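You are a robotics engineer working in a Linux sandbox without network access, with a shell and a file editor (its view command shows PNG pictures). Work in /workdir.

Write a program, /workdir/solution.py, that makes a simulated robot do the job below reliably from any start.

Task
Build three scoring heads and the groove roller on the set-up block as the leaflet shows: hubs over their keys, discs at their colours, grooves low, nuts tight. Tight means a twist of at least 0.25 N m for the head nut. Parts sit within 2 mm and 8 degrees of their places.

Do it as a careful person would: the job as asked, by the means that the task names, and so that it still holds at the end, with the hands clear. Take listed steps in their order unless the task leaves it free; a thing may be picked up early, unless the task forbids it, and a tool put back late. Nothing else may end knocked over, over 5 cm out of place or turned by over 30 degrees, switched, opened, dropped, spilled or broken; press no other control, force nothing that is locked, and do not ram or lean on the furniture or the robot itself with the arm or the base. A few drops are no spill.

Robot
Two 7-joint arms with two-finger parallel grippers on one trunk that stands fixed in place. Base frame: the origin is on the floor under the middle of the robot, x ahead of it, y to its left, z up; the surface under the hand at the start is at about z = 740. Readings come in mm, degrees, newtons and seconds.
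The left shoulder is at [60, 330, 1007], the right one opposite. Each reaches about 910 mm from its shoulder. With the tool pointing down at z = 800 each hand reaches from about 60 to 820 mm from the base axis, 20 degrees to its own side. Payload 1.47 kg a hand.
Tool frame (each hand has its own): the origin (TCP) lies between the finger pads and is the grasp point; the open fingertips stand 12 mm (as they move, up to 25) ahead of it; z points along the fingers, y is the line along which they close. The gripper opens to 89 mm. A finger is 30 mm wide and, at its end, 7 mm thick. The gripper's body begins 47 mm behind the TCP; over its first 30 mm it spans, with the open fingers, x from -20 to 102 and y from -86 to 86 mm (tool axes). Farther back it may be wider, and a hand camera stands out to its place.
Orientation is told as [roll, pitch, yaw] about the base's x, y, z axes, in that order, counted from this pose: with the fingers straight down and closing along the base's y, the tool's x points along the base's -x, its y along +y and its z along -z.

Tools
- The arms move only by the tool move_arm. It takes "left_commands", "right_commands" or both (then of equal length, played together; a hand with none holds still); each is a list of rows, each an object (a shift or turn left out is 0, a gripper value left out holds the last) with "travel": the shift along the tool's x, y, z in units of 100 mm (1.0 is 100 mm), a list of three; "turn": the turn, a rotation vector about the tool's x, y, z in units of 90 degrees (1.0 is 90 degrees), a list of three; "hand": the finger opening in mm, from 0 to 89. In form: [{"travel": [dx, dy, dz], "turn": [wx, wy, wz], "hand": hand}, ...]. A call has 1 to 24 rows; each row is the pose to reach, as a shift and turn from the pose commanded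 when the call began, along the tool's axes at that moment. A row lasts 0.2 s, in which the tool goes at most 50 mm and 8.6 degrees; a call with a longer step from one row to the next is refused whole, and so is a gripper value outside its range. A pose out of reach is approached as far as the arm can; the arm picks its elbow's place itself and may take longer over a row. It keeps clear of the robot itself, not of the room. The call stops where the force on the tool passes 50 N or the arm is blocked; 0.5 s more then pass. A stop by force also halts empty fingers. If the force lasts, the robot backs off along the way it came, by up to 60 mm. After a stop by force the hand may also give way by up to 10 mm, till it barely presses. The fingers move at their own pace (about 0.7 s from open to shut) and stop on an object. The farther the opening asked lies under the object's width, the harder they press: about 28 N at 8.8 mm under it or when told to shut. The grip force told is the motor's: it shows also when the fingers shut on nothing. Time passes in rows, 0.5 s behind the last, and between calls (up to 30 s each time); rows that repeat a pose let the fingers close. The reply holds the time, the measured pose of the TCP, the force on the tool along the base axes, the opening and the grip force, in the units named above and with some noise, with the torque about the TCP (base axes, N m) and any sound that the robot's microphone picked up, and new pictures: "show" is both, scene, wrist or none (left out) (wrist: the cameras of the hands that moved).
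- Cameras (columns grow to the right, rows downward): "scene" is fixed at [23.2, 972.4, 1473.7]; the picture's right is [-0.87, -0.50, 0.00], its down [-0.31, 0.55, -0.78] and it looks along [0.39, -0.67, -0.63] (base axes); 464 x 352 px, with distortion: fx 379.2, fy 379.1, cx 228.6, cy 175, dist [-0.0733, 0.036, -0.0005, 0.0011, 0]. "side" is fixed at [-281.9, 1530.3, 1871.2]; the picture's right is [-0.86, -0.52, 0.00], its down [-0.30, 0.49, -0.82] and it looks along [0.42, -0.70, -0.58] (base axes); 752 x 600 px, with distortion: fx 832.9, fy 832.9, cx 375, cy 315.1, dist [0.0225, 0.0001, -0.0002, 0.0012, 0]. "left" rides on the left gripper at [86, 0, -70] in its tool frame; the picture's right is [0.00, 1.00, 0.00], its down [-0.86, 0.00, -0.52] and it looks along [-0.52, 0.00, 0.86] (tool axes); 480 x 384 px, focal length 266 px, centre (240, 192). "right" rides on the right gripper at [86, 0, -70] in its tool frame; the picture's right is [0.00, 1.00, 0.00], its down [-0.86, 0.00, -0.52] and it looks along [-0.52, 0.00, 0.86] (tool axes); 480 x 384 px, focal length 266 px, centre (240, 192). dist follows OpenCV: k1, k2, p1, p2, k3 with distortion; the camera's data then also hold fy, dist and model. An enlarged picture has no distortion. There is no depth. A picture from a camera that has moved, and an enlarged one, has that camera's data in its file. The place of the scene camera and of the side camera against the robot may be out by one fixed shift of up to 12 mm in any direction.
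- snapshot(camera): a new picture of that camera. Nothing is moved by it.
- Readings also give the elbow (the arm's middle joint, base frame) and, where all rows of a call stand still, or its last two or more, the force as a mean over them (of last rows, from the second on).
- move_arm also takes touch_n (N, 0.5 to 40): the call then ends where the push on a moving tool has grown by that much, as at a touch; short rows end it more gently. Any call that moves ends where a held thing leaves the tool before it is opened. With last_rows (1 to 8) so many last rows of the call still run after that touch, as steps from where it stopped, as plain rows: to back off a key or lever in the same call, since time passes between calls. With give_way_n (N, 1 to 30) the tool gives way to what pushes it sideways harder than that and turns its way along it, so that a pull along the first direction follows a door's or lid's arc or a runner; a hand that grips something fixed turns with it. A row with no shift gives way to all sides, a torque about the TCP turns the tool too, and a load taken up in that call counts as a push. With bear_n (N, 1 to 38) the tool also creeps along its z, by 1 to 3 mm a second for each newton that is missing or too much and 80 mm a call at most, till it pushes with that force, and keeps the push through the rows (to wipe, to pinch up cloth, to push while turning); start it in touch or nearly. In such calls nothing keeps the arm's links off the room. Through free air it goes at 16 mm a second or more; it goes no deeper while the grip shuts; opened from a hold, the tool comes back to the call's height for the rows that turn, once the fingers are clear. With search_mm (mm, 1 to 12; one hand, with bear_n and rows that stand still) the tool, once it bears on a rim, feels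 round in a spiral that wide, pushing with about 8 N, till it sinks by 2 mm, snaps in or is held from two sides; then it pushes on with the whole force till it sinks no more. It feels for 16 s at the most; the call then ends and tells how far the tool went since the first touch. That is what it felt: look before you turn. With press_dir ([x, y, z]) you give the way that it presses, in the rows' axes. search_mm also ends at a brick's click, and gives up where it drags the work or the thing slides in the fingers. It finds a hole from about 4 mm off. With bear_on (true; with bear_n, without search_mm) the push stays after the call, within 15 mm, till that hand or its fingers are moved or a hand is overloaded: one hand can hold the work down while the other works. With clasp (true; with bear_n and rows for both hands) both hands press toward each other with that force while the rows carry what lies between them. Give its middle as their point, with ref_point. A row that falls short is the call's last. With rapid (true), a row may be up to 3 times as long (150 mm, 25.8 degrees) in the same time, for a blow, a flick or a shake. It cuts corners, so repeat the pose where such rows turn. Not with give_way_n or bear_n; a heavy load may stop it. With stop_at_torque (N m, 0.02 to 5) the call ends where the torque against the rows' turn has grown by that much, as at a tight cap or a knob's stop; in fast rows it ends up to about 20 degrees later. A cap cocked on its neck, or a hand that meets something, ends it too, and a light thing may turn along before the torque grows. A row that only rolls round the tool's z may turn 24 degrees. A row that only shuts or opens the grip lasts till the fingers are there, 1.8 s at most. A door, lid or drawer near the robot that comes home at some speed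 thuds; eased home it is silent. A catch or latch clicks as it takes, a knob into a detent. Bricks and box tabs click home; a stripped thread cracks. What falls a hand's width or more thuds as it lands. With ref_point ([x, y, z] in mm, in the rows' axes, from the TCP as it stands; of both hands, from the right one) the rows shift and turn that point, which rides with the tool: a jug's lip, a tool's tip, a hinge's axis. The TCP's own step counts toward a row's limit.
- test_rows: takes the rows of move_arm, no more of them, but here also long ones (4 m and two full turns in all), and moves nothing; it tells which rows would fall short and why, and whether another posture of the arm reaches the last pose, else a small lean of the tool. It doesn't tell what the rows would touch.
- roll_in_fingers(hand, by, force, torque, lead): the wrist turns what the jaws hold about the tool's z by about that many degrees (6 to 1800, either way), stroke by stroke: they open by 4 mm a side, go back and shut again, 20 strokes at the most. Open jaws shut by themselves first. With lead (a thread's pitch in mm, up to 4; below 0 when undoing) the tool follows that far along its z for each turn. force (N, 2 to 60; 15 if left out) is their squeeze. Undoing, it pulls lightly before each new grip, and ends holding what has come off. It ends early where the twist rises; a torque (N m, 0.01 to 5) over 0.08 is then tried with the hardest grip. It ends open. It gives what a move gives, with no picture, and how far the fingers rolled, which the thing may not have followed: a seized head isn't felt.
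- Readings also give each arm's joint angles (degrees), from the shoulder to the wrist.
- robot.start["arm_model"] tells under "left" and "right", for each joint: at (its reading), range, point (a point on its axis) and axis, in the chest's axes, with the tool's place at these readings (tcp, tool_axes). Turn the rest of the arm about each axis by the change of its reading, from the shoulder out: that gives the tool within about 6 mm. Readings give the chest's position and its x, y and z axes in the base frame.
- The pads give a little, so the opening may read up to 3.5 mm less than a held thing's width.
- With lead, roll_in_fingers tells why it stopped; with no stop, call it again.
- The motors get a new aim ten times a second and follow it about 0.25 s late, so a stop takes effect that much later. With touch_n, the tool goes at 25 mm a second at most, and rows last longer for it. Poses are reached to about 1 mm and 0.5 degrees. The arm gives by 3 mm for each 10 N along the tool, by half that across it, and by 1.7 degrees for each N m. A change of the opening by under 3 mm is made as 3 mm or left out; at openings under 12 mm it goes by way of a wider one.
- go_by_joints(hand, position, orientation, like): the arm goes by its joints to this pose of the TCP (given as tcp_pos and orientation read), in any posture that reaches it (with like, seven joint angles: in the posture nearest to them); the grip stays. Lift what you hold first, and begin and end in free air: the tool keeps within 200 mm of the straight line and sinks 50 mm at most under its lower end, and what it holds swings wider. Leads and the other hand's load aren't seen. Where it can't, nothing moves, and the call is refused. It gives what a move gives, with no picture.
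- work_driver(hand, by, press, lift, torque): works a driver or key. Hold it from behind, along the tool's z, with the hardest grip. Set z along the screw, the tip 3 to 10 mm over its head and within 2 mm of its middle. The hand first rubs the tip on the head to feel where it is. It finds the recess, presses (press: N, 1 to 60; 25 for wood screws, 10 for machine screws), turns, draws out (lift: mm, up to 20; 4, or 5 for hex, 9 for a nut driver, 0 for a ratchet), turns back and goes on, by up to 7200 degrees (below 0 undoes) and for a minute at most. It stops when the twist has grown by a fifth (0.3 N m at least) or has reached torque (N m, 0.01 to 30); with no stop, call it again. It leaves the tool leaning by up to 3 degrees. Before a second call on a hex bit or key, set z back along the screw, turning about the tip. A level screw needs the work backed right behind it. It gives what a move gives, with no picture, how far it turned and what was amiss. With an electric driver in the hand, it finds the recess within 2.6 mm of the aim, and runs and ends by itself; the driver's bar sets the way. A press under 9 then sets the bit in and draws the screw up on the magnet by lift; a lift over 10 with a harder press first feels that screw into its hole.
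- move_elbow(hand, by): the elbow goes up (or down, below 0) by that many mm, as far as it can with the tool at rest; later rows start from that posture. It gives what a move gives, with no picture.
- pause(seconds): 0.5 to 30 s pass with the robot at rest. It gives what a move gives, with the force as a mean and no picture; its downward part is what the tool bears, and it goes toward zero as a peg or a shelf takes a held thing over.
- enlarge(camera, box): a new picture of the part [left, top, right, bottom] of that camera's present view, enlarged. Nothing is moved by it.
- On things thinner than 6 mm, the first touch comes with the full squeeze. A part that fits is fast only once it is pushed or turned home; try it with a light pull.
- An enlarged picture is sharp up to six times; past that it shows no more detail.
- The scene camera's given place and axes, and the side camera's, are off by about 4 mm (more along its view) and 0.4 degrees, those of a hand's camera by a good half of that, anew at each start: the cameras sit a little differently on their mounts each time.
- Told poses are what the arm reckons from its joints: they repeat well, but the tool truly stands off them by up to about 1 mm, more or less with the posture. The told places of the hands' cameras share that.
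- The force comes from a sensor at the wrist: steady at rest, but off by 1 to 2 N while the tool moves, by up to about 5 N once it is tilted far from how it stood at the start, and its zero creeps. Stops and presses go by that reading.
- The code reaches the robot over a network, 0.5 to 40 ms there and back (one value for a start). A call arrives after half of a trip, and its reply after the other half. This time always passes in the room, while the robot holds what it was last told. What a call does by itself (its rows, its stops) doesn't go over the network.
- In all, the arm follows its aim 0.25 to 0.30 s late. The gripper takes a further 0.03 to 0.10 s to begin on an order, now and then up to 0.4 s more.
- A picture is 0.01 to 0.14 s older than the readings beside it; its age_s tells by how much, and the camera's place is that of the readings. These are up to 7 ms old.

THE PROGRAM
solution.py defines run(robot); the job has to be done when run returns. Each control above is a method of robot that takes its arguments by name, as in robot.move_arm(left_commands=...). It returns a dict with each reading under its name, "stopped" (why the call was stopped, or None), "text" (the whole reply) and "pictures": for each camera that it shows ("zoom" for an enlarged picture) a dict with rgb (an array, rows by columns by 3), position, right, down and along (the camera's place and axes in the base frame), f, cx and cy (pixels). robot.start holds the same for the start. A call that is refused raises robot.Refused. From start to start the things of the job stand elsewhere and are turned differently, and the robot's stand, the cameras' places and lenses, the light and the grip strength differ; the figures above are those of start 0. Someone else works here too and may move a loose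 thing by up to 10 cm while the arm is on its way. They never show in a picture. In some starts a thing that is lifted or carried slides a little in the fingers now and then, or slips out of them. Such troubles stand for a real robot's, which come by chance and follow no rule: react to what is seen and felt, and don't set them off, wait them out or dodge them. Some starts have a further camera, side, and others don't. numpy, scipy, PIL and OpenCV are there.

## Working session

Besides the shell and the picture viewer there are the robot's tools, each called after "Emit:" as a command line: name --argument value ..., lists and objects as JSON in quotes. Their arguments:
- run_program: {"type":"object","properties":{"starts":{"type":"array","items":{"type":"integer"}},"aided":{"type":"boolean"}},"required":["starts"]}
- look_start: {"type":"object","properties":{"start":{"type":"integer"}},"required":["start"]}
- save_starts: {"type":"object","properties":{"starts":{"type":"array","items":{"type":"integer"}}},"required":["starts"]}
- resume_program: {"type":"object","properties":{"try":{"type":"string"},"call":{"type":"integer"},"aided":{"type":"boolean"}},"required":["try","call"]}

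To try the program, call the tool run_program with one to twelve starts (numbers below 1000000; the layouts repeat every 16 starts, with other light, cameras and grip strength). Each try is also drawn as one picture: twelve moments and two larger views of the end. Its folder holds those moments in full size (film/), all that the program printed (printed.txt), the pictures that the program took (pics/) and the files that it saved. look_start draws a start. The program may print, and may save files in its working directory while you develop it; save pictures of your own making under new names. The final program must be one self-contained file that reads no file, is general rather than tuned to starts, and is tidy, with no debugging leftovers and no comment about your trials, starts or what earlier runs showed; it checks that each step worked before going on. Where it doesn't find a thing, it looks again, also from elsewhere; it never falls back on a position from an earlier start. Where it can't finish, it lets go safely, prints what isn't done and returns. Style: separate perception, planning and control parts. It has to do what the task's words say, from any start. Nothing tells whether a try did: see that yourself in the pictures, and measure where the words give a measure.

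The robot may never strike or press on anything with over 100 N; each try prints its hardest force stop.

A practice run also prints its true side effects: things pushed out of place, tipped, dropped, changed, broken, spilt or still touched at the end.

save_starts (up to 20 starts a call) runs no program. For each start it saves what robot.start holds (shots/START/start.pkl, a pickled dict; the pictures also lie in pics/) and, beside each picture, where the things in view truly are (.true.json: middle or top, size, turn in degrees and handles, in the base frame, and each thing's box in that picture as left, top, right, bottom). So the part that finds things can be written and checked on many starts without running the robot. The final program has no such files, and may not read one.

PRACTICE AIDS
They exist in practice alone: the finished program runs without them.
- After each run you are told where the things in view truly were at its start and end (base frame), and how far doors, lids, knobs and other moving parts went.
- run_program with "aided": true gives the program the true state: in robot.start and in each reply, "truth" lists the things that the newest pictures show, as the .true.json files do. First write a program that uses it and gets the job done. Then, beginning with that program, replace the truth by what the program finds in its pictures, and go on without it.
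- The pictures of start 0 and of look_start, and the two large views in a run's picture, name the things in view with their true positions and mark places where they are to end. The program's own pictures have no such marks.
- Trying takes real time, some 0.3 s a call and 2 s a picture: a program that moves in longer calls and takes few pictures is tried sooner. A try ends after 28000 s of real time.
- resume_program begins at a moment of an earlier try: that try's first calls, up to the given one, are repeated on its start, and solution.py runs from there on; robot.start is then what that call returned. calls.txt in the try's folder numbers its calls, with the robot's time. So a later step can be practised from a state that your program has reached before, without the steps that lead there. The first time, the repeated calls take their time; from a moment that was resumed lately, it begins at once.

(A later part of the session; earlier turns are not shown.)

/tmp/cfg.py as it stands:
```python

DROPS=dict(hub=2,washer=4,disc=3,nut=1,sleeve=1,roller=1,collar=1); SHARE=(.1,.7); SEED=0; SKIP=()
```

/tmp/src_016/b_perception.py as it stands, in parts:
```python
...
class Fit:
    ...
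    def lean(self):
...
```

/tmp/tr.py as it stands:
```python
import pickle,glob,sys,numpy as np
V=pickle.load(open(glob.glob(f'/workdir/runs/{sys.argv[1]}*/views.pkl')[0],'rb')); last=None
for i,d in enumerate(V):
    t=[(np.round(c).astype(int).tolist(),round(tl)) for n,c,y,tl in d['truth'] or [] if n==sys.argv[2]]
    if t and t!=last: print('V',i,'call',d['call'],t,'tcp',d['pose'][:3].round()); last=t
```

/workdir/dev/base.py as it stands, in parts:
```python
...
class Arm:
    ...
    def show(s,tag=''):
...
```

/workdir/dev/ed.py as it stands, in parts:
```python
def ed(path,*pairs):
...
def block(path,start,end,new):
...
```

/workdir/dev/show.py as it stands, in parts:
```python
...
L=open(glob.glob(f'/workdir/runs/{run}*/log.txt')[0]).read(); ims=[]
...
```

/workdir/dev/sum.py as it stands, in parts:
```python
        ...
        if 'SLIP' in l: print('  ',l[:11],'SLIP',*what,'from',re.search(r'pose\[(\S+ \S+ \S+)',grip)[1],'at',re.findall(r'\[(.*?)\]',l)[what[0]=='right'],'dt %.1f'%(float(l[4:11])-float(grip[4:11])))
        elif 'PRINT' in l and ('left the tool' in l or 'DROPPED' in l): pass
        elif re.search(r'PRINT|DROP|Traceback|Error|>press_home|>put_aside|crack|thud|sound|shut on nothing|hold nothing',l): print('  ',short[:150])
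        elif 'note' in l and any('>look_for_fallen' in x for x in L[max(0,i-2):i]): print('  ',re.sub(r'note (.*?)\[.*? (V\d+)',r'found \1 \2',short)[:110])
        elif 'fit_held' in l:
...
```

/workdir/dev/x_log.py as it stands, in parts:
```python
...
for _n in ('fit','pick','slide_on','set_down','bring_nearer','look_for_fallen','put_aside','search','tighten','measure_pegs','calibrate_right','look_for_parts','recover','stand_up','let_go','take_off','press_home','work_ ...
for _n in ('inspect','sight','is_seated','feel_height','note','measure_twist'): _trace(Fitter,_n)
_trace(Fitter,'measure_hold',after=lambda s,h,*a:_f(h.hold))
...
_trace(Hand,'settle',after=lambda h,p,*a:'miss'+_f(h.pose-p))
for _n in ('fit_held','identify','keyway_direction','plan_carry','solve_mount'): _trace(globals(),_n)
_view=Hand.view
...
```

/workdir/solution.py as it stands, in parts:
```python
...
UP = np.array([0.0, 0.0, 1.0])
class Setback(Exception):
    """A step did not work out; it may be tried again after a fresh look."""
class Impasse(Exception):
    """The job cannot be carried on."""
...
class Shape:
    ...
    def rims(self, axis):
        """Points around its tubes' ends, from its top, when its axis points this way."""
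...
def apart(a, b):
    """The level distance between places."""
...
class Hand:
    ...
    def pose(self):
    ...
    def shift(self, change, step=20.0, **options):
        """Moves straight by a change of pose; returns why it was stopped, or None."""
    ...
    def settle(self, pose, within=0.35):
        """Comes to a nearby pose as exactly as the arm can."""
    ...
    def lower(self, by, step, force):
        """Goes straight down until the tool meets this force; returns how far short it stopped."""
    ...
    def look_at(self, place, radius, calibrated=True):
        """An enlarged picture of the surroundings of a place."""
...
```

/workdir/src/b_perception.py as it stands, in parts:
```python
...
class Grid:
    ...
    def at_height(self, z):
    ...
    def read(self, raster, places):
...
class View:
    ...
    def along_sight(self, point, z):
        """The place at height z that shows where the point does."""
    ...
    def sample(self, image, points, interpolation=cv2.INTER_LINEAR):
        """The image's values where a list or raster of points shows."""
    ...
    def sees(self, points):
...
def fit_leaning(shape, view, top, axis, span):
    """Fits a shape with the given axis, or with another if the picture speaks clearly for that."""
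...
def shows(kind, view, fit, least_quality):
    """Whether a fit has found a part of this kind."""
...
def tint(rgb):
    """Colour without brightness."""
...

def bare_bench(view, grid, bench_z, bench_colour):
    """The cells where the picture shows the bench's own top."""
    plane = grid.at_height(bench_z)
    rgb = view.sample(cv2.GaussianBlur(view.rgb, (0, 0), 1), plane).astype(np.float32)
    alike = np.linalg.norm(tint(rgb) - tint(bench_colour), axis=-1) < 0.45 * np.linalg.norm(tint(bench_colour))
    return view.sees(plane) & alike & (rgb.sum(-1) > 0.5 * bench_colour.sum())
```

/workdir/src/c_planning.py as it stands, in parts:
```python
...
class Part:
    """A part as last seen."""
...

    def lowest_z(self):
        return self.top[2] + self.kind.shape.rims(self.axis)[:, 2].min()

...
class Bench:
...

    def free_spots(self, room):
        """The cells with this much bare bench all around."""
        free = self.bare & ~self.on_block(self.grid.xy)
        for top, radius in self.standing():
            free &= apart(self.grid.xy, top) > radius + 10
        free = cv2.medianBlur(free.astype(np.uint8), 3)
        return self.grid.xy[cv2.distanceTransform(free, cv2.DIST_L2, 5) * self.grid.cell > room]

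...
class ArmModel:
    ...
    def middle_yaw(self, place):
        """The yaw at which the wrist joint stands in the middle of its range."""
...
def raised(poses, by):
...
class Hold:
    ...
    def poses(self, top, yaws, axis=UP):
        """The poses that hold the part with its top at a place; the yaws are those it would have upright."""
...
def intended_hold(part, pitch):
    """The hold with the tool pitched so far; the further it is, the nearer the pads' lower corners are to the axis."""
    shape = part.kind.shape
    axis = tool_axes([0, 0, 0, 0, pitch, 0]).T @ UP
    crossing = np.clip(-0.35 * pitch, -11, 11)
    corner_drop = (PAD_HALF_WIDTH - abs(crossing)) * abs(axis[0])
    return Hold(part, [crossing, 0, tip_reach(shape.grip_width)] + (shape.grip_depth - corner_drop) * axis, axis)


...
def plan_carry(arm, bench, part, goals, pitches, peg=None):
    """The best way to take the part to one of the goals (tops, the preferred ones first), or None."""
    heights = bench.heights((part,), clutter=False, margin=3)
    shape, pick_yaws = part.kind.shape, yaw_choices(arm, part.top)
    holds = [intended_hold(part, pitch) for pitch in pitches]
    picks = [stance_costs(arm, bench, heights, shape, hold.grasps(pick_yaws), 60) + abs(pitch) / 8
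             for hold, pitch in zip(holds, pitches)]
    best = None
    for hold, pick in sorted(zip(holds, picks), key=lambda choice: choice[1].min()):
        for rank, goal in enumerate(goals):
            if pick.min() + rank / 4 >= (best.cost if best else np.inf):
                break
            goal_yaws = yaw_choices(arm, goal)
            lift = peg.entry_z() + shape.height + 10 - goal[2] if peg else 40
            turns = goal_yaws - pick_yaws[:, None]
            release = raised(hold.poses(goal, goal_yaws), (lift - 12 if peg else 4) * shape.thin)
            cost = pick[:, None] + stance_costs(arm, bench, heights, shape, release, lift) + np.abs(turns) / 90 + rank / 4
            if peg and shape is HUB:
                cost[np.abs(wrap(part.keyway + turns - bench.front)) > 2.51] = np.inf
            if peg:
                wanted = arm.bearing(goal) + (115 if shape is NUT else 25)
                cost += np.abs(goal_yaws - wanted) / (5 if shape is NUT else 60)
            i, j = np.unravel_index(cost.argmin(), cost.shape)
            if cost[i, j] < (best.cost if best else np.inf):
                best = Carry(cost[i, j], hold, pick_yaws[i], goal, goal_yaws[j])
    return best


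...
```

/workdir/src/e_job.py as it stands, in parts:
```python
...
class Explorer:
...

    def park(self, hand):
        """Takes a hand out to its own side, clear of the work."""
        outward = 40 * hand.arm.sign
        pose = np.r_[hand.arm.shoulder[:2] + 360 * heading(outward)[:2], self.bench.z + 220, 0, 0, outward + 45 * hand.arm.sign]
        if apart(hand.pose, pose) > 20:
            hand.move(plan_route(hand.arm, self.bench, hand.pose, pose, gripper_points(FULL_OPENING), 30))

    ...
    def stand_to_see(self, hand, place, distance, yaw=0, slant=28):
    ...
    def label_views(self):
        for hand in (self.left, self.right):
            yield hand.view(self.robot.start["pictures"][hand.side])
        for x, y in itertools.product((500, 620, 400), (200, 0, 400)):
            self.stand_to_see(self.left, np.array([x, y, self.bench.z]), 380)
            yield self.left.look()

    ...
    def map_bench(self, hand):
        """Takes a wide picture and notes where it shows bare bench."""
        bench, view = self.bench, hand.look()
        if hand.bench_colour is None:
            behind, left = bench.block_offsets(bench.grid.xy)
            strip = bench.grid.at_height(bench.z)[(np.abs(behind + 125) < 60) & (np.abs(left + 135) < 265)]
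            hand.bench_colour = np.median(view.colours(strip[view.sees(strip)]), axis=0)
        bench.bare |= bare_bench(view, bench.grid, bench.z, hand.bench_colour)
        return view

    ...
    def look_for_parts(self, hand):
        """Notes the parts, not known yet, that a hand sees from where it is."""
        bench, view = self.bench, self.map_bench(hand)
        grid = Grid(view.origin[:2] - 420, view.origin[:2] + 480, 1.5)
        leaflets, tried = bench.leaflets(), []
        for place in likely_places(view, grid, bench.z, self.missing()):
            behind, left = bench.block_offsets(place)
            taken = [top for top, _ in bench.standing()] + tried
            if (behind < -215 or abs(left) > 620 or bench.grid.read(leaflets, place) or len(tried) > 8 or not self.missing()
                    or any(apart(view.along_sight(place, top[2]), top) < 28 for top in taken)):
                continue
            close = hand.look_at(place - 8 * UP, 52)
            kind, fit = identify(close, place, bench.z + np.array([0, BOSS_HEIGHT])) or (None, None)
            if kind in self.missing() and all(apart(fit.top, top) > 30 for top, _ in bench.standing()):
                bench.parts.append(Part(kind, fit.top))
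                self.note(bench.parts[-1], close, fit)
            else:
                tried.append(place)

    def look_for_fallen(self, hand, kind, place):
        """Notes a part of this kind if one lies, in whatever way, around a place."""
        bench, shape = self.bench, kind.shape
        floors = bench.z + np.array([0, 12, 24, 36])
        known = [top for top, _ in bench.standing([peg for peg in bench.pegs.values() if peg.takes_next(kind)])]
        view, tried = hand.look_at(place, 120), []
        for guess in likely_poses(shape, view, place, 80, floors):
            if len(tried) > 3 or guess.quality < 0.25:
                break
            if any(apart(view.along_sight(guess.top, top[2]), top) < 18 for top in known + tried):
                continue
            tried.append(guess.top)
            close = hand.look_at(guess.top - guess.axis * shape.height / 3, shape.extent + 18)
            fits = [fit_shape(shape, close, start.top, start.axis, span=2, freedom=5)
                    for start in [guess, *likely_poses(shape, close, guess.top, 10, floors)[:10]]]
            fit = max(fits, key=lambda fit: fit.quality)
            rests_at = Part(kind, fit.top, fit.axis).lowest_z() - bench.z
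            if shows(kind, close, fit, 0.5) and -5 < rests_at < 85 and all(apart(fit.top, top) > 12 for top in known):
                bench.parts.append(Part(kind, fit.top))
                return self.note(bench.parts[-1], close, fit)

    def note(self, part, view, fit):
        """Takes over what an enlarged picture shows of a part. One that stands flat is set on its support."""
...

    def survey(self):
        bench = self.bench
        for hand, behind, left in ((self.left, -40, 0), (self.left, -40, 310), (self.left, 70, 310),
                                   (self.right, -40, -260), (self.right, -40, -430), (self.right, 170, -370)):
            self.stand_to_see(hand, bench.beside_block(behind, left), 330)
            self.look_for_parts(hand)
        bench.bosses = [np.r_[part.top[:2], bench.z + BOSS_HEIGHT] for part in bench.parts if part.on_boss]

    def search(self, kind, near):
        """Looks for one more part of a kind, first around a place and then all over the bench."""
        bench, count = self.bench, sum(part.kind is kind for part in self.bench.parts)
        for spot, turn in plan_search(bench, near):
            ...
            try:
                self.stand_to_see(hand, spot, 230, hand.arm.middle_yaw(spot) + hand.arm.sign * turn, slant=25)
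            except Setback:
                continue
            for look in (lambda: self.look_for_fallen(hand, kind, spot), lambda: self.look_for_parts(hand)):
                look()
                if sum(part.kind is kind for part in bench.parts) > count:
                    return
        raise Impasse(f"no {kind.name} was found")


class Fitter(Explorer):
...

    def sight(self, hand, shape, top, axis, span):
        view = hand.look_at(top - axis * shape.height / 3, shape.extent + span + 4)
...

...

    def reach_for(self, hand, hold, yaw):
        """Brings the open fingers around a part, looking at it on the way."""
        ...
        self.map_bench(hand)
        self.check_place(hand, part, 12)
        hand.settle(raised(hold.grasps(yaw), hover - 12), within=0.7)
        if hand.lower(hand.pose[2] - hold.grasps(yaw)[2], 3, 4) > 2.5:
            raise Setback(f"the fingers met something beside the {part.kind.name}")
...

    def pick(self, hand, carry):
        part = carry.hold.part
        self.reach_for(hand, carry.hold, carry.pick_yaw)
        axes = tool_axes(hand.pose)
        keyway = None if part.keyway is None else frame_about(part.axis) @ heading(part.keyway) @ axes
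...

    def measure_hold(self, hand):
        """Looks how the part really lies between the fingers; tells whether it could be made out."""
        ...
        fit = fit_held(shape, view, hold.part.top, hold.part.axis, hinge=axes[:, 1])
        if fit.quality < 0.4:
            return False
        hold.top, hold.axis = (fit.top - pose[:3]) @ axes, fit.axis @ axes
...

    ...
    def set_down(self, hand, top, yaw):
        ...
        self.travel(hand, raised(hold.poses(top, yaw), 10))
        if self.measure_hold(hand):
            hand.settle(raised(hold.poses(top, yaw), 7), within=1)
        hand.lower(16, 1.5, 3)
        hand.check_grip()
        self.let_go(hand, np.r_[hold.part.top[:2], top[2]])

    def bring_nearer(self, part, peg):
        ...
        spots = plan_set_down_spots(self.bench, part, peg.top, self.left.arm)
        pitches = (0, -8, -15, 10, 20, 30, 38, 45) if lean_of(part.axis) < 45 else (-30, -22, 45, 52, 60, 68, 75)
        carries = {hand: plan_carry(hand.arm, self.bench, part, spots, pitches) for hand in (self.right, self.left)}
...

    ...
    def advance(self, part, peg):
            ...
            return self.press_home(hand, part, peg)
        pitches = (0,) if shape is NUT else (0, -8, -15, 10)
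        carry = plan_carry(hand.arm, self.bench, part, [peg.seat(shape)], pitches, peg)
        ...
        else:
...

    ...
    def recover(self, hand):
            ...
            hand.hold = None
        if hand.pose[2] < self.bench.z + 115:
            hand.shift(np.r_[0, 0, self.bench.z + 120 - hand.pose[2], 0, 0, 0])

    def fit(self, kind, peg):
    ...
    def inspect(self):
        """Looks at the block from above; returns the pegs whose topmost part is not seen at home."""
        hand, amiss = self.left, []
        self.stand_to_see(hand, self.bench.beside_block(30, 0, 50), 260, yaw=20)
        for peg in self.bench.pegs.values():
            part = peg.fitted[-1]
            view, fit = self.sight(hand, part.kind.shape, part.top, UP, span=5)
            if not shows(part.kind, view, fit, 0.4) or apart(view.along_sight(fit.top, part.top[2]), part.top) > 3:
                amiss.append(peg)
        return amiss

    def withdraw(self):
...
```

```bash
cd /workdir; cat > /tmp/e.py <<'E'
exec(open('/workdir/dev/ed.py').read())
block('b_perception.py',"def bare_bench(",None,'''def bare_bench(view, points, bench_colour):
    """At which of the points the picture shows the bench's own top."""
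    rgb = view.sample(cv2.GaussianBlur(view.rgb, (0, 0), 1), points).astype(np.float32)
    alike = np.linalg.norm(tint(rgb) - tint(bench_colour), axis=-1) < 0.45 * np.linalg.norm(tint(bench_colour))
    return view.sees(points) & alike & (rgb.sum(-1) > 0.5 * bench_colour.sum())


def looks_vacant(view, shape, top, axis, bench_colour):
    """Whether the picture shows mostly bench where a shape should stand; None if the place is out of sight."""
    points = top + np.concatenate([shape.rims(axis) * [scale, scale, 1] for scale in (1, 0.85)])
    seen = view.sees(points)
    return bool(bare_bench(view, points[seen], bench_colour).mean() > 0.5) if seen.mean() > 0.5 else None


''')
ed('c_planning.py',
'''    def lowest_z(self):
''','''    def lies_low(self):
        """Whether it is a thin ring with no room under its edge for the fingertips."""
        return self.kind.shape.thin and not self.on_boss

    def lowest_z(self):
''',
'''    def free_spots(self, room):''','''    def near_way(self, start, goal):
        """The taller parts that stand so near a way that they would block it if someone had shifted them."""
        way = np.linspace(start, goal, 20)
        return [part for part in self.parts if not part.kind.raised and apart(part.top, way).min() < 190]

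    def free_spots(self, room):''',
'''    """The hold with the tool pitched so far; the further it is, the nearer the pads' lower corners are to the axis."""
''','''    """The hold with the tool pitched so far; the further it is, the nearer the pads' lower corners are to the axis.

    A ring that lies low is taken with those corners alone, as level fingertips ride up over it.
    """
''',
"    crossing = np.clip(-0.35 * pitch, -11, 11)\n","    crossing = -11.5 * np.sign(pitch) if part.lies_low() else np.clip(-0.35 * pitch, -11, 11)\n",
"    holds = [intended_hold(part, pitch) for pitch in pitches]\n","    pitches = [pitch for pitch in pitches if pitch or not part.lies_low()]\n    holds = [intended_hold(part, pitch) for pitch in pitches]\n")
ed('e_job.py',
"bare_bench(view, bench.grid, bench.z, hand.bench_colour)","bare_bench(view, bench.grid.at_height(bench.z), hand.bench_colour)",
"(0, -8, -15, 10, 20, 30, 38, 45)","(0, -8, -15, 8, 20, 30, 38, 45)","(0, -8, -15, 10)","(0, -8, -15, 8)",
"        if fit.quality < 0.4:\n","        if fit.quality < (0.42 if shape.matt else 0.5):\n",
'''        if self.measure_hold(hand):
            hand.settle(raised(hold.poses(top, yaw), 7), within=1)
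        hand.lower(16, 1.5, 3)
''','''        if self.measure_hold(hand):
            hand.settle(raised(hold.poses(top, yaw), 7), within=1)
            hand.lower(16, 1.5, 3)
        else:
            hand.lower(20, 1.5, 15)     # firmly, which rights a part that has swung between the pads
''',
'''        self.map_bench(hand)
        self.check_place(hand, part, 12)
''','''        self.check_place(hand, part, 12)
        self.check_others(hand, self.bench.near_way(part.top, part.top))
''',
'''        part = carry.hold.part
        self.reach_for(''','''        part = carry.hold.part
        self.check_way(hand, carry)
        self.reach_for(''')
block('e_job.py',"    def sight(self","    def reach_for(",'''    def check_others(self, hand, parts):
        """Makes sure that those of the parts that a hand can see still stand in their places; returns the others."""
        view, unseen = self.map_bench(hand), []
        for part in parts:
            vacant = looks_vacant(view, part.kind.shape, part.top, part.axis, hand.bench_colour)
            if vacant is None:
                unseen.append(part)
            elif vacant:
                self.check_place(hand, part, 12)
        return unseen

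    def check_way(self, hand, carry):
        """Looks from above whether the parts beside a carry's way are where they were."""
        unseen = [part for part in self.bench.near_way(carry.hold.part.top, carry.goal) if part is not carry.hold.part]
        while unseen:
            middle = np.mean([part.top for part in unseen], axis=0)
            aim = min(unseen, key=lambda part: apart(part.top, middle))
            self.stand_to_see(hand, aim.top, 280, carry.pick_yaw)
            unseen = [part for part in self.check_others(hand, unseen) if part is not aim]

''')
ed('e_job.py',"    def survey(self):",'''    def sight(self, hand, part, span):
        """Fits a part near where it should be, in an enlarged picture: (view, fit), or None if it is not there."""
        shape = part.kind.shape
        view = hand.look_at(part.top - part.axis * shape.height / 3, shape.extent + span + 4)
        fit = fit_leaning(shape, view, part.top, part.axis, span)
        return (view, fit) if shows(part.kind, view, fit, 0.42) and abs(fit.top[2] - part.top[2]) < 8 else None

    def check_place(self, hand, part, span):
        """Makes sure that a part is where it should be, and measures it anew."""
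        sighting = self.sight(hand, part, span)
        if sighting is None:
            self.bench.parts.remove(part)
            self.bench.lost.append(part)
            raise Setback(f"the {part.kind.name} is not where it should be")
        self.note(part, *sighting)

    def survey(self):''',
'''                bench.parts.append(Part(kind, fit.top))
                return self.note(bench.parts[-1], close, fit)
''','''                part = Part(kind, fit.top)
                self.note(part, close, fit)
                self.stand_to_see(hand, part.top, 170, hand.pose[5], slant=33)
                if self.sight(hand, part, 6):
                    bench.parts.append(part)
                return
''',
'''        """Notes a part of this kind if one lies, in whatever way, around a place."""''','''        """Notes a part of this kind if one lies, in whatever way, around a place, and a closer look bears that out."""''',
'''        for peg in self.bench.pegs.values():
            part = peg.fitted[-1]
            view, fit = self.sight(hand, part.kind.shape, part.top, UP, span=5)
            if not shows(part.kind, view, fit, 0.4) or apart(view.along_sight(fit.top, part.top[2]), part.top) > 3:
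                amiss.append(peg)
        return amiss
''','''        return [peg for peg in self.bench.pegs.values() if not self.sight(self.left, peg.fitted[-1], span=2)]
''',
'''        hand, amiss = self.left, []
        self.stand_to_see(hand, ''','''        self.stand_to_see(self.left, ''')
block('e_job.py',"            try:\n                self.stand_to_see(hand, spot, 230","        raise Impasse(f\"no {kind",'''            try:
                self.stand_to_see(hand, spot, 230, hand.arm.middle_yaw(spot) + hand.arm.sign * turn, slant=25)
                for look in (lambda: self.look_for_fallen(hand, kind, spot), lambda: self.look_for_parts(hand)):
                    look()
                    if sum(part.kind is kind for part in bench.parts) > count:
                        return
            except Setback:
                self.rise(hand)
''')
ed('e_job.py','''        if hand.pose[2] < self.bench.z + 115:
            hand.shift(np.r_[0, 0, self.bench.z + 120 - hand.pose[2], 0, 0, 0])
''','''        self.rise(hand)
''','''    def park(self, hand):''','''    def rise(self, hand):
        """Takes a hand straight up, out from among the parts."""
        if hand.pose[2] < self.bench.z + 115:
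            hand.shift(np.r_[0, 0, self.bench.z + 120 - hand.pose[2], 0, 0, 0])

    def park(self, hand):''')
ed('/workdir/dev/x_log.py',"for _n in ('fit_held',","for _n in ('fit_leaning','fit_held',","('inspect','sight',","('inspect','check_others',")
ed('/workdir/dev/show.py',"m=re.search(r'sight +\\w+ (\\w+) .*\\(V%s, fit","m=re.search(r'fit_leaning (\\w+) V%s .*= fit")
ed('/workdir/dev/show.py',"    m=m or re.search(r'fit_held (\\w+) V%s .*= fit\\[(.*?)\\] (?:ax\\[(.*?)\\] )?lean(\\S+) q([\\d.]+)'%n,L) or","    m=re.search(r'fit_held (\\w+) V%s .*= fit\\[(.*?)\\] (?:ax\\[(.*?)\\] )?lean(\\S+) q([\\d.]+)'%n,L) or m or")
ed('/workdir/dev/sum.py',"('left the tool' in l or 'DROPPED' in l): pass","'left the tool' in l or 'DROPPED' in l: pass","elif 'note' in l and any('>look_for_fallen' in x for x in L[max(0,i-2):i])","elif 'note' in l and any('>look_for_fallen' in x for x in L[max(0,i-2):i])")
E
python3 /tmp/e.py; printf '\nDROPS=dict(hub=1,washer=3,disc=3,nut=0,sleeve=1,roller=0,collar=0); SHARE=(.1,.8); SEED=1; SKIP=("nut",)\n' > /tmp/cfg.py; ./build.sh dev/x_log.py /tmp/cfg.py dev/x_drop.py; python3 -m pyflakes solution.py 2>&1 | head -5
```

```text
python3.13: No module named pyflakes
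```

Emit:
run_program --starts '[0,5]' --aided true

```text
start 0: the program ran to its end; ended at 1228 s after 822 calls; force stops 0; side effects: none; picture: runs/021_start0/film.png
truly, at the start (base frame, mm): head hub middle [403.0, 60.0, 754.0], turned -109.0 degrees; head washer middle [412.0, 629.0, 759.0], turned -87.0 degrees; yellow head disc middle [613.0, 543.0, 758.0], turned -87.0 degrees; head washer middle [418.0, 531.0, 759.0], turned -87.0 degrees; head hub middle [470.0, -59.0, 754.0], turned 20.0 degrees; head washer middle [423.0, 433.0, 759.0], turned -87.0 degrees; red head disc middle [619.0, 445.0, 758.0], turned -17.0 degrees; head washer middle [510.0, 635.0, 759.0], turned -87.0 degrees; head hub middle [428.0, -138.0, 754.0], turned 105.0 degrees; head washer middle [516.0, 537.0, 759.0], turned -87.0 degrees; blue head disc middle [608.0, 640.0, 758.0], turned 53.0 degrees; head washer middle [521.0, 439.0, 759.0], turned -87.0 degrees; bearing sleeve middle [437.0, 140.0, 773.0], turned -160.0 degrees; groove roller middle [656.0, -142.0, 760.0], turned 128.0 degrees; end collar middle [695.0, -237.0, 746.0], turned -58.0 degrees; head nut middle [563.0, 6.0, 761.0], turned -94.0 degrees
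truly, at the end (base frame, mm): head hub middle [547.0, 314.0, 768.0], turned -89.0 degrees; head washer middle [412.0, 629.0, 759.0], turned -87.0 degrees; yellow head disc middle [547.0, 314.0, 768.0], turned -109.0 degrees; head washer middle [418.0, 531.0, 759.0], turned -87.0 degrees; head hub middle [547.0, 220.0, 768.0], turned -89.0 degrees; head washer middle [422.0, 365.0, 742.0], turned -93.0 degrees; red head disc middle [547.0, 220.0, 765.0], turned -99.0 degrees; head washer middle [510.0, 635.0, 759.0], turned -87.0 degrees; head hub middle [547.0, 126.0, 768.0], turned -90.0 degrees; head washer middle [516.0, 537.0, 759.0], turned -87.0 degrees; blue head disc middle [547.0, 126.0, 765.0], turned 7.0 degrees; head washer middle [548.0, 314.0, 765.0], turned -156.0 degrees; bearing sleeve middle [641.0, 173.0, 787.0], turned -164.0 degrees; groove roller middle [641.0, 173.0, 787.0], turned 147.0 degrees; end collar middle [641.0, 173.0, 813.0], turned -58.0 degrees; head nut middle [563.0, 6.0, 761.0], turned -94.0 degrees

start 5: the program ran to its end; ended at 3311 s after 1363 calls; force stops 0; side effects: groove sleeve on the floor; picture: runs/021_start5/film.png
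truly, at the start (base frame, mm): head hub middle [513.0, 6.0, 754.0], turned -31.0 degrees; head washer middle [524.0, 554.0, 759.0], turned -83.0 degrees; yellow head disc middle [730.0, 479.0, 758.0], turned -83.0 degrees; head washer middle [535.0, 456.0, 759.0], turned -83.0 degrees; head hub middle [530.0, -157.0, 754.0], turned -171.0 degrees; head washer middle [546.0, 359.0, 759.0], turned -83.0 degrees; red head disc middle [741.0, 381.0, 758.0], turned -13.0 degrees; head washer middle [621.0, 565.0, 759.0], turned -83.0 degrees; head hub middle [477.0, -244.0, 754.0], turned 146.0 degrees; head washer middle [633.0, 468.0, 759.0], turned -83.0 degrees; blue head disc middle [719.0, 576.0, 758.0], turned 57.0 degrees; head washer middle [644.0, 370.0, 759.0], turned -83.0 degrees; bearing sleeve middle [538.0, 206.0, 773.0], turned -69.0 degrees; groove roller middle [763.0, -97.0, 760.0], turned -123.0 degrees; end collar middle [721.0, -300.0, 746.0], turned -85.0 degrees; head nut middle [617.0, -52.0, 761.0], turned -78.0 degrees
truly, at the end (base frame, mm): head hub middle [647.0, 264.0, 768.0], turned -90.0 degrees; head washer middle [647.0, 75.0, 771.0], turned -133.0 degrees; yellow head disc middle [647.0, 264.0, 768.0], turned 175.0 degrees; head washer middle [648.0, 264.0, 771.0], turned -107.0 degrees; head hub middle [647.0, 170.0, 768.0], turned -87.0 degrees; head washer middle [647.0, 170.0, 765.0], turned -113.0 degrees; red head disc middle [647.0, 170.0, 768.0], turned -27.0 degrees; head washer middle [647.0, 170.0, 771.0], turned -123.0 degrees; head hub middle [647.0, 76.0, 768.0], turned -89.0 degrees; head washer middle [647.0, 76.0, 765.0], turned 176.0 degrees; blue head disc middle [647.0, 75.0, 768.0], turned -38.0 degrees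; head washer middle [647.0, 263.0, 765.0], turned -157.0 degrees; bearing sleeve middle [1001.0, 152.0, 18.0], turned -61.0 degrees; groove roller middle [740.0, 124.0, 774.0], turned -120.0 degrees; end collar middle [553.0, 153.0, 746.0], turned -85.0 degrees; head nut middle [617.0, -52.0, 761.0], turned -78.0 degrees
```

```bash
cd /workdir; python3 dev/sum.py 021 | sed 's/= None//; s/  */ /g' | cut -c1-120 | head -90
```

```text
== 021_start0 822 1228.4 fits 15
 83 104.8 DROP hub row 17/42 [404.1 205.2 774.2]
 87 108.6 found hub V48 fit[389.3 198.3 766.8] ax[0.000 0.000 1.000] lean0.0 q0.63 
 166 250.2 DROP washer row 7/17 [525.0 366.3 794.9]
 170 253.8 found washer V73 fit[519.7 393.2 754.1] ax[-0.007 -0.310 0.951] lean18.1 q0.86 
 206 304.3 DROP washer row 8/35 [422.1 345.3 764.3]
 210 308.1 found washer V85 fit[421.0 365.5 744.0] ax[0.005 -0.000 1.000] lean0.3 q0.99 
 219 325.5 PRINT Washer for the red peg: the fingers met something beside the washer
 229 339.4 PRINT Washer for the red peg: the fingers met something beside the washer
 237 351.0 PRINT Washer for the red peg: the fingers met something beside the washer
 245 362.7 PRINT Washer for the red peg: the fingers met something beside the washer
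 253 374.4 PRINT Washer for the red peg: the fingers met something beside the washer
 261 386.0 PRINT Washer for the red peg: the fingers met something beside the washer
 269 397.6 PRINT Washer for the red peg: the fingers met something beside the washer
 277 409.8 PRINT Washer for the red peg: the fingers met something beside the washer
 285 421.4 PRINT Washer for the red peg: the fingers met something beside the washer
 286 423.0 PRINT IMPASSE the washer could not be fitted
 295 435.1 PRINT Washer for the blue peg: the fingers met something beside the washer
 304 447.8 PRINT Washer for the blue peg: the fingers met something beside the washer
 312 459.5 PRINT Washer for the blue peg: the fingers met something beside the washer
 320 471.2 PRINT Washer for the blue peg: the fingers met something beside the washer
 328 483.0 PRINT Washer for the blue peg: the fingers met something beside the washer
 336 494.6 PRINT Washer for the blue peg: the fingers met something beside the washer
 345 507.2 PRINT Washer for the blue peg: the fingers met something beside the washer
 353 518.9 PRINT Washer for the blue peg: the fingers met something beside the washer
 361 530.7 PRINT Washer for the blue peg: the fingers met something beside the washer
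 369 542.3 PRINT Washer for the blue peg: the fingers met something beside the washer
 370 543.8 PRINT IMPASSE the washer could not be fitted
 380 557.8 DROP disc row 14/30 [533.4 419.5 777.2]
 384 561.5 found yellow disc V148 fit[533.9 449.7 759.1] ax[0.163 0.118 0.980] lean11.6 q0.99 
 416 606.5 DROP disc row 4/31 [636.2 390.5 776.3]
 420 610.1 found red disc V160 fit[624.0 420.5 755.5] ax[0.078 -0.396 0.915] lean23.8 q0.92 
 457 670.9 DROP disc row 35/61 [627.3 280.5 765.1]
 461 674.9 found blue disc V173 fit[626.8 307.7 755.3] ax[-0.008 -0.008 1.000] lean0.7 q0.95 
 489 715.8 PRINT Washer for the yellow peg: the fingers met something beside the washer
 495 722.5 PRINT Washer for the yellow peg: the fingers met something beside the washer
 501 729.4 PRINT Washer for the yellow peg: the fingers met something beside the washer
 507 736.3 PRINT Washer for the yellow peg: the fingers met something beside the washer
 513 743.2 PRINT Washer for the yellow peg: the fingers met something beside the washer
 519 750.0 PRINT Washer for the yellow peg: the fingers met something beside the washer
 526 757.9 PRINT Washer for the yellow peg: the fingers met something beside the washer
 532 764.7 PRINT Washer for the yellow peg: the fingers met something beside the washer
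 538 771.6 PRINT Washer for the yellow peg: the fingers met something beside the washer
 544 778.5 PRINT Washer for the yellow peg: the fingers met something beside the washer
 545 780.0 PRINT IMPASSE the washer could not be fitted
 552 790.2 PRINT Washer for the red peg: the fingers met something beside the washer
 560 801.9 PRINT Washer for the red peg: the fingers met something beside the washer
 568 813.6 PRINT Washer for the red peg: the fingers met something beside the washer
 576 825.4 PRINT Washer for the red peg: the fingers met something beside the washer
 584 837.0 PRINT Washer for the red peg: the fingers met something beside the washer
 594 850.5 PRINT Washer for the red peg: the fingers met something beside the washer
 602 862.2 PRINT Washer for the red peg: the fingers met something beside the washer
 610 874.0 PRINT Washer for the red peg: the fingers met something beside the washer
 618 885.6 PRINT Washer for the red peg: the fingers met something beside the washer
 626 897.2 PRINT Washer for the red peg: the fingers met something beside the washer
 627 898.8 PRINT IMPASSE the washer could not be fitted
 635 909.8 PRINT Washer for the blue peg: the fingers met something beside the washer
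 644 922.4 PRINT Washer for the blue peg: the fingers met something beside the washer
 652 934.1 PRINT Washer for the blue peg: the fingers met something beside the washer
 660 945.7 PRINT Washer for the blue peg: the fingers met something beside the washer
 668 957.4 PRINT Washer for the blue peg: the fingers met something beside the washer
 676 969.1 PRINT Washer for the blue peg: the fingers met something beside the washer
 684 980.8 PRINT Washer for the blue peg: the fingers met something beside the washer
 692 992.4 PRINT Washer for the blue peg: the fingers met something beside the washer
 700 1004.1 PRINT Washer for the blue peg: the fingers met something beside the washer
 708 1015.8 PRINT Washer for the blue peg: the fingers met something beside the washer
 709 1017.4 PRINT IMPASSE the washer could not be fitted
 719 1032.5 DROP sleeve row 12/40 [507.5 47.5 826.3]
 723 1035.9 found sleeve V265 fit[488.2 47.8 805.3] ax[0.007 -0.002 1.000] lean0.4 q0.85 
== 021_start5 1363 3311.2 fits 15
 87 113.0 DROP hub row 31/49 [530.3 265.4 800.4]
 92 117.4 found hub V49 fit[511.6 265.2 767.4] ax[-0.004 -0.001 1.000] lean0.2 q0.71 
 180 267.6 DROP washer row 6/14 [646.1 302.3 796.1]
 184 271.2 found washer V76 fit[644.5 331.5 760.7] ax[0.002 -0.086 0.996] lean4.9 q0.82 
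 218 326.4 DROP washer row 39/53 [562.7 142.0 805.5]
 223 330.9 found washer V89 fit[535.3 133.1 744.2] ax[-0.001 -0.006 1.000] lean0.3 q0.95 
 257 379.3 DROP washer row 6/57 [602.8 394.2 779.1]
 261 382.9 found washer V102 fit[607.5 416.5 752.8] ax[0.003 -0.004 1.000] lean0.3 q0.87 
 296 443.4 DROP disc row 21/29 [648.1 303.5 794.1]
 301 446.9 found yellow disc V116 fit[653.5 336.0 759.5] ax[0.019 -0.084 0.996] lean4.9 q0.94 
 333 497.8 DROP disc row 14/29 [726.2 227.4 765.4]
 337 501.6 found red disc V129 fit[728.4 256.8 754.7] ax[0.028 0.016 0.999] lean1.8 q0.73 
 373 559.5 DROP disc row 45/60 [702.5 157.7 818.8]
 378 562.7 found blue disc V143 fit[705.0 194.3 755.9] ax[-0.016 -0.010 1.000] lean1.1 q0.77 
 391 585.4 SLIP left blue disc from 712.1 195.6 783.1 at 710.4 189.4 808.8 dt 1.5
 396 589.1 found blue disc V151 fit[707.8 187.4 755.4] ax[-0.018 -0.007 1.000] lean1.1 q0.73 
 409 611.5 SLIP left blue disc from 712.2 193.9 782.7 at 709.6 191.2 813.5 dt 1.4
 414 616.0 found blue disc V159 fit[706.6 194.9 755.6] ax[-0.017 -0.009 1.000] lean1.1 q0.73 
 428 638.4 SLIP left blue disc from 714.5 195.5 782.7 at 712.2 189.2 809.1 dt 1.4
 433 642.0 found blue disc V167 fit[708.3 189.5 755.6] ax[-0.018 -0.008 1.000] lean1.1 q0.71 
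```

```bash
cd /workdir; python3 dev/sum.py 021_start5 | sed 's/= None//; s/  */ /g' | cut -c1-120 | awk '$1>433' | head -16; f() { awk -v a=$2 -v b=$3 '$1>=a && $1<=b' runs/$1/log.txt | sed 's/  */ /g; s/= None//' | grep -E "lower|set_open|>pick|fit_held|roll_in" | cut -c1-190; }; f 021_start0 211 219; f 021_start5 379 391;  python3 /tmp/tr.py 021_start5 sleeve | head -8; python3 dev/show.py 021_start0 3 .8 84 87 88; cp /tmp/a.png /tmp/b.png;  python3 dev/show.py 021_start5 3 .8 142 146 148; python3 -c "
import cv2,numpy as np; cv2.imwrite('/tmp/a.png',np.vstack([cv2.imread('/tmp/b.png'),cv2.imread('/tmp/a.png')]))"
```

```text
== 021_start5 1363 3311.2 fits 15
 445 662.3 PRINT Blue disc for the blue peg: the blue disc is not in the left hand
 450 667.0 found blue disc V175 fit[712.2 187.7 755.3] ax[-0.023 -0.007 1.000] lean1.4 q0.76 
 461 686.8 SLIP left blue disc from 712.5 196.6 782.9 at 717.6 194.8 780.0 dt 24.5
 462 687.7 PRINT Blue disc for the blue peg: the blue disc is not in the left hand
 466 692.4 found blue disc V182 fit[716.2 186.1 755.5] ax[-0.024 -0.007 1.000] lean1.4 q0.78 
 559 833.1 DROP sleeve row 17/31 [655.2 122.5 855.8]
 561 836.3 ~move_arm heard: thud
 612 995.7 found sleeve V254 fit[644.3 174.2 812.3] ax[-0.120 0.076 0.990] lean8.2 q0.53 
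 799 1700.4 found sleeve V409 fit[542.5 332.0 847.7] ax[0.065 -0.124 0.990] lean8.0 q0.51 
 815 1749.3 found sleeve V422 fit[866.9 12.9 758.3] ax[-0.979 -0.197 0.044] lean87.5 q0.52 
 848 1904.5 found sleeve V445 fit[542.0 432.1 848.7] ax[0.055 -0.054 0.997] lean4.4 q0.53 
 1036 2561.2 found sleeve V597 fit[568.1 356.9 846.6] ax[0.155 -0.016 0.988] lean9.0 q0.55 
 1067 2676.6 found sleeve V621 fit[560.3 475.7 848.0] ax[0.067 0.012 0.998] lean3.9 q0.51 
 1107 2815.8 found sleeve V652 fit[550.2 592.3 848.8] ax[0.015 0.033 0.999] lean2.1 q0.54 
 1140 2920.0 PRINT IMPASSE no sleeve was found
 212 315.6 >pick left carry c1.6 washer[421.3 365.7 743.2] hold[-10.7 0.0 14.0] ax[0.139 0.000 -0.990] yaw36 -> [546.5 220.9 767.1] yaw17
 219 325.5 lower left 16.89 3 4 = 6.49 pose[414.6 360.4 767.5 0.0 8.1 35.5] F[0.1 -0.3 1.1] M0.01 open77.2
 380 572.1 >pick left carry c1.1 blue disc[704.4 194.0 757.1] hold[10.8 0.0 14.0] ax[-0.139 0.000 -0.990] yaw8 -> [648.2 75.7 770.4] yaw2
 387 581.5 lower left 15.28 3 4 = -0.02 pose[713.0 195.2 774.8 0.1 -8.1 7.9] F[-1.000 0.200 -0.900] M0.02 open80.4
 389 583.0 set_opening left 59  pose[713.1 195.2 776.1 0.0 -8.1 7.9] F[-0.9 -0.4 1.9] M0.02 open68.0
 390 583.9 lower left -8 4 20 = -1.00 pose[712.1 195.6 783.1 0.1 -8.1 7.9] F[-0.900 0.200 -0.700] M0.02 open68.0
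V 1 call 3 [([538, 206, 773], 0)] tcp [540. 166. 961.]
V 211 call 562 [([1001, 152, 18], 95)] tcp [644. 120. 891.]
```

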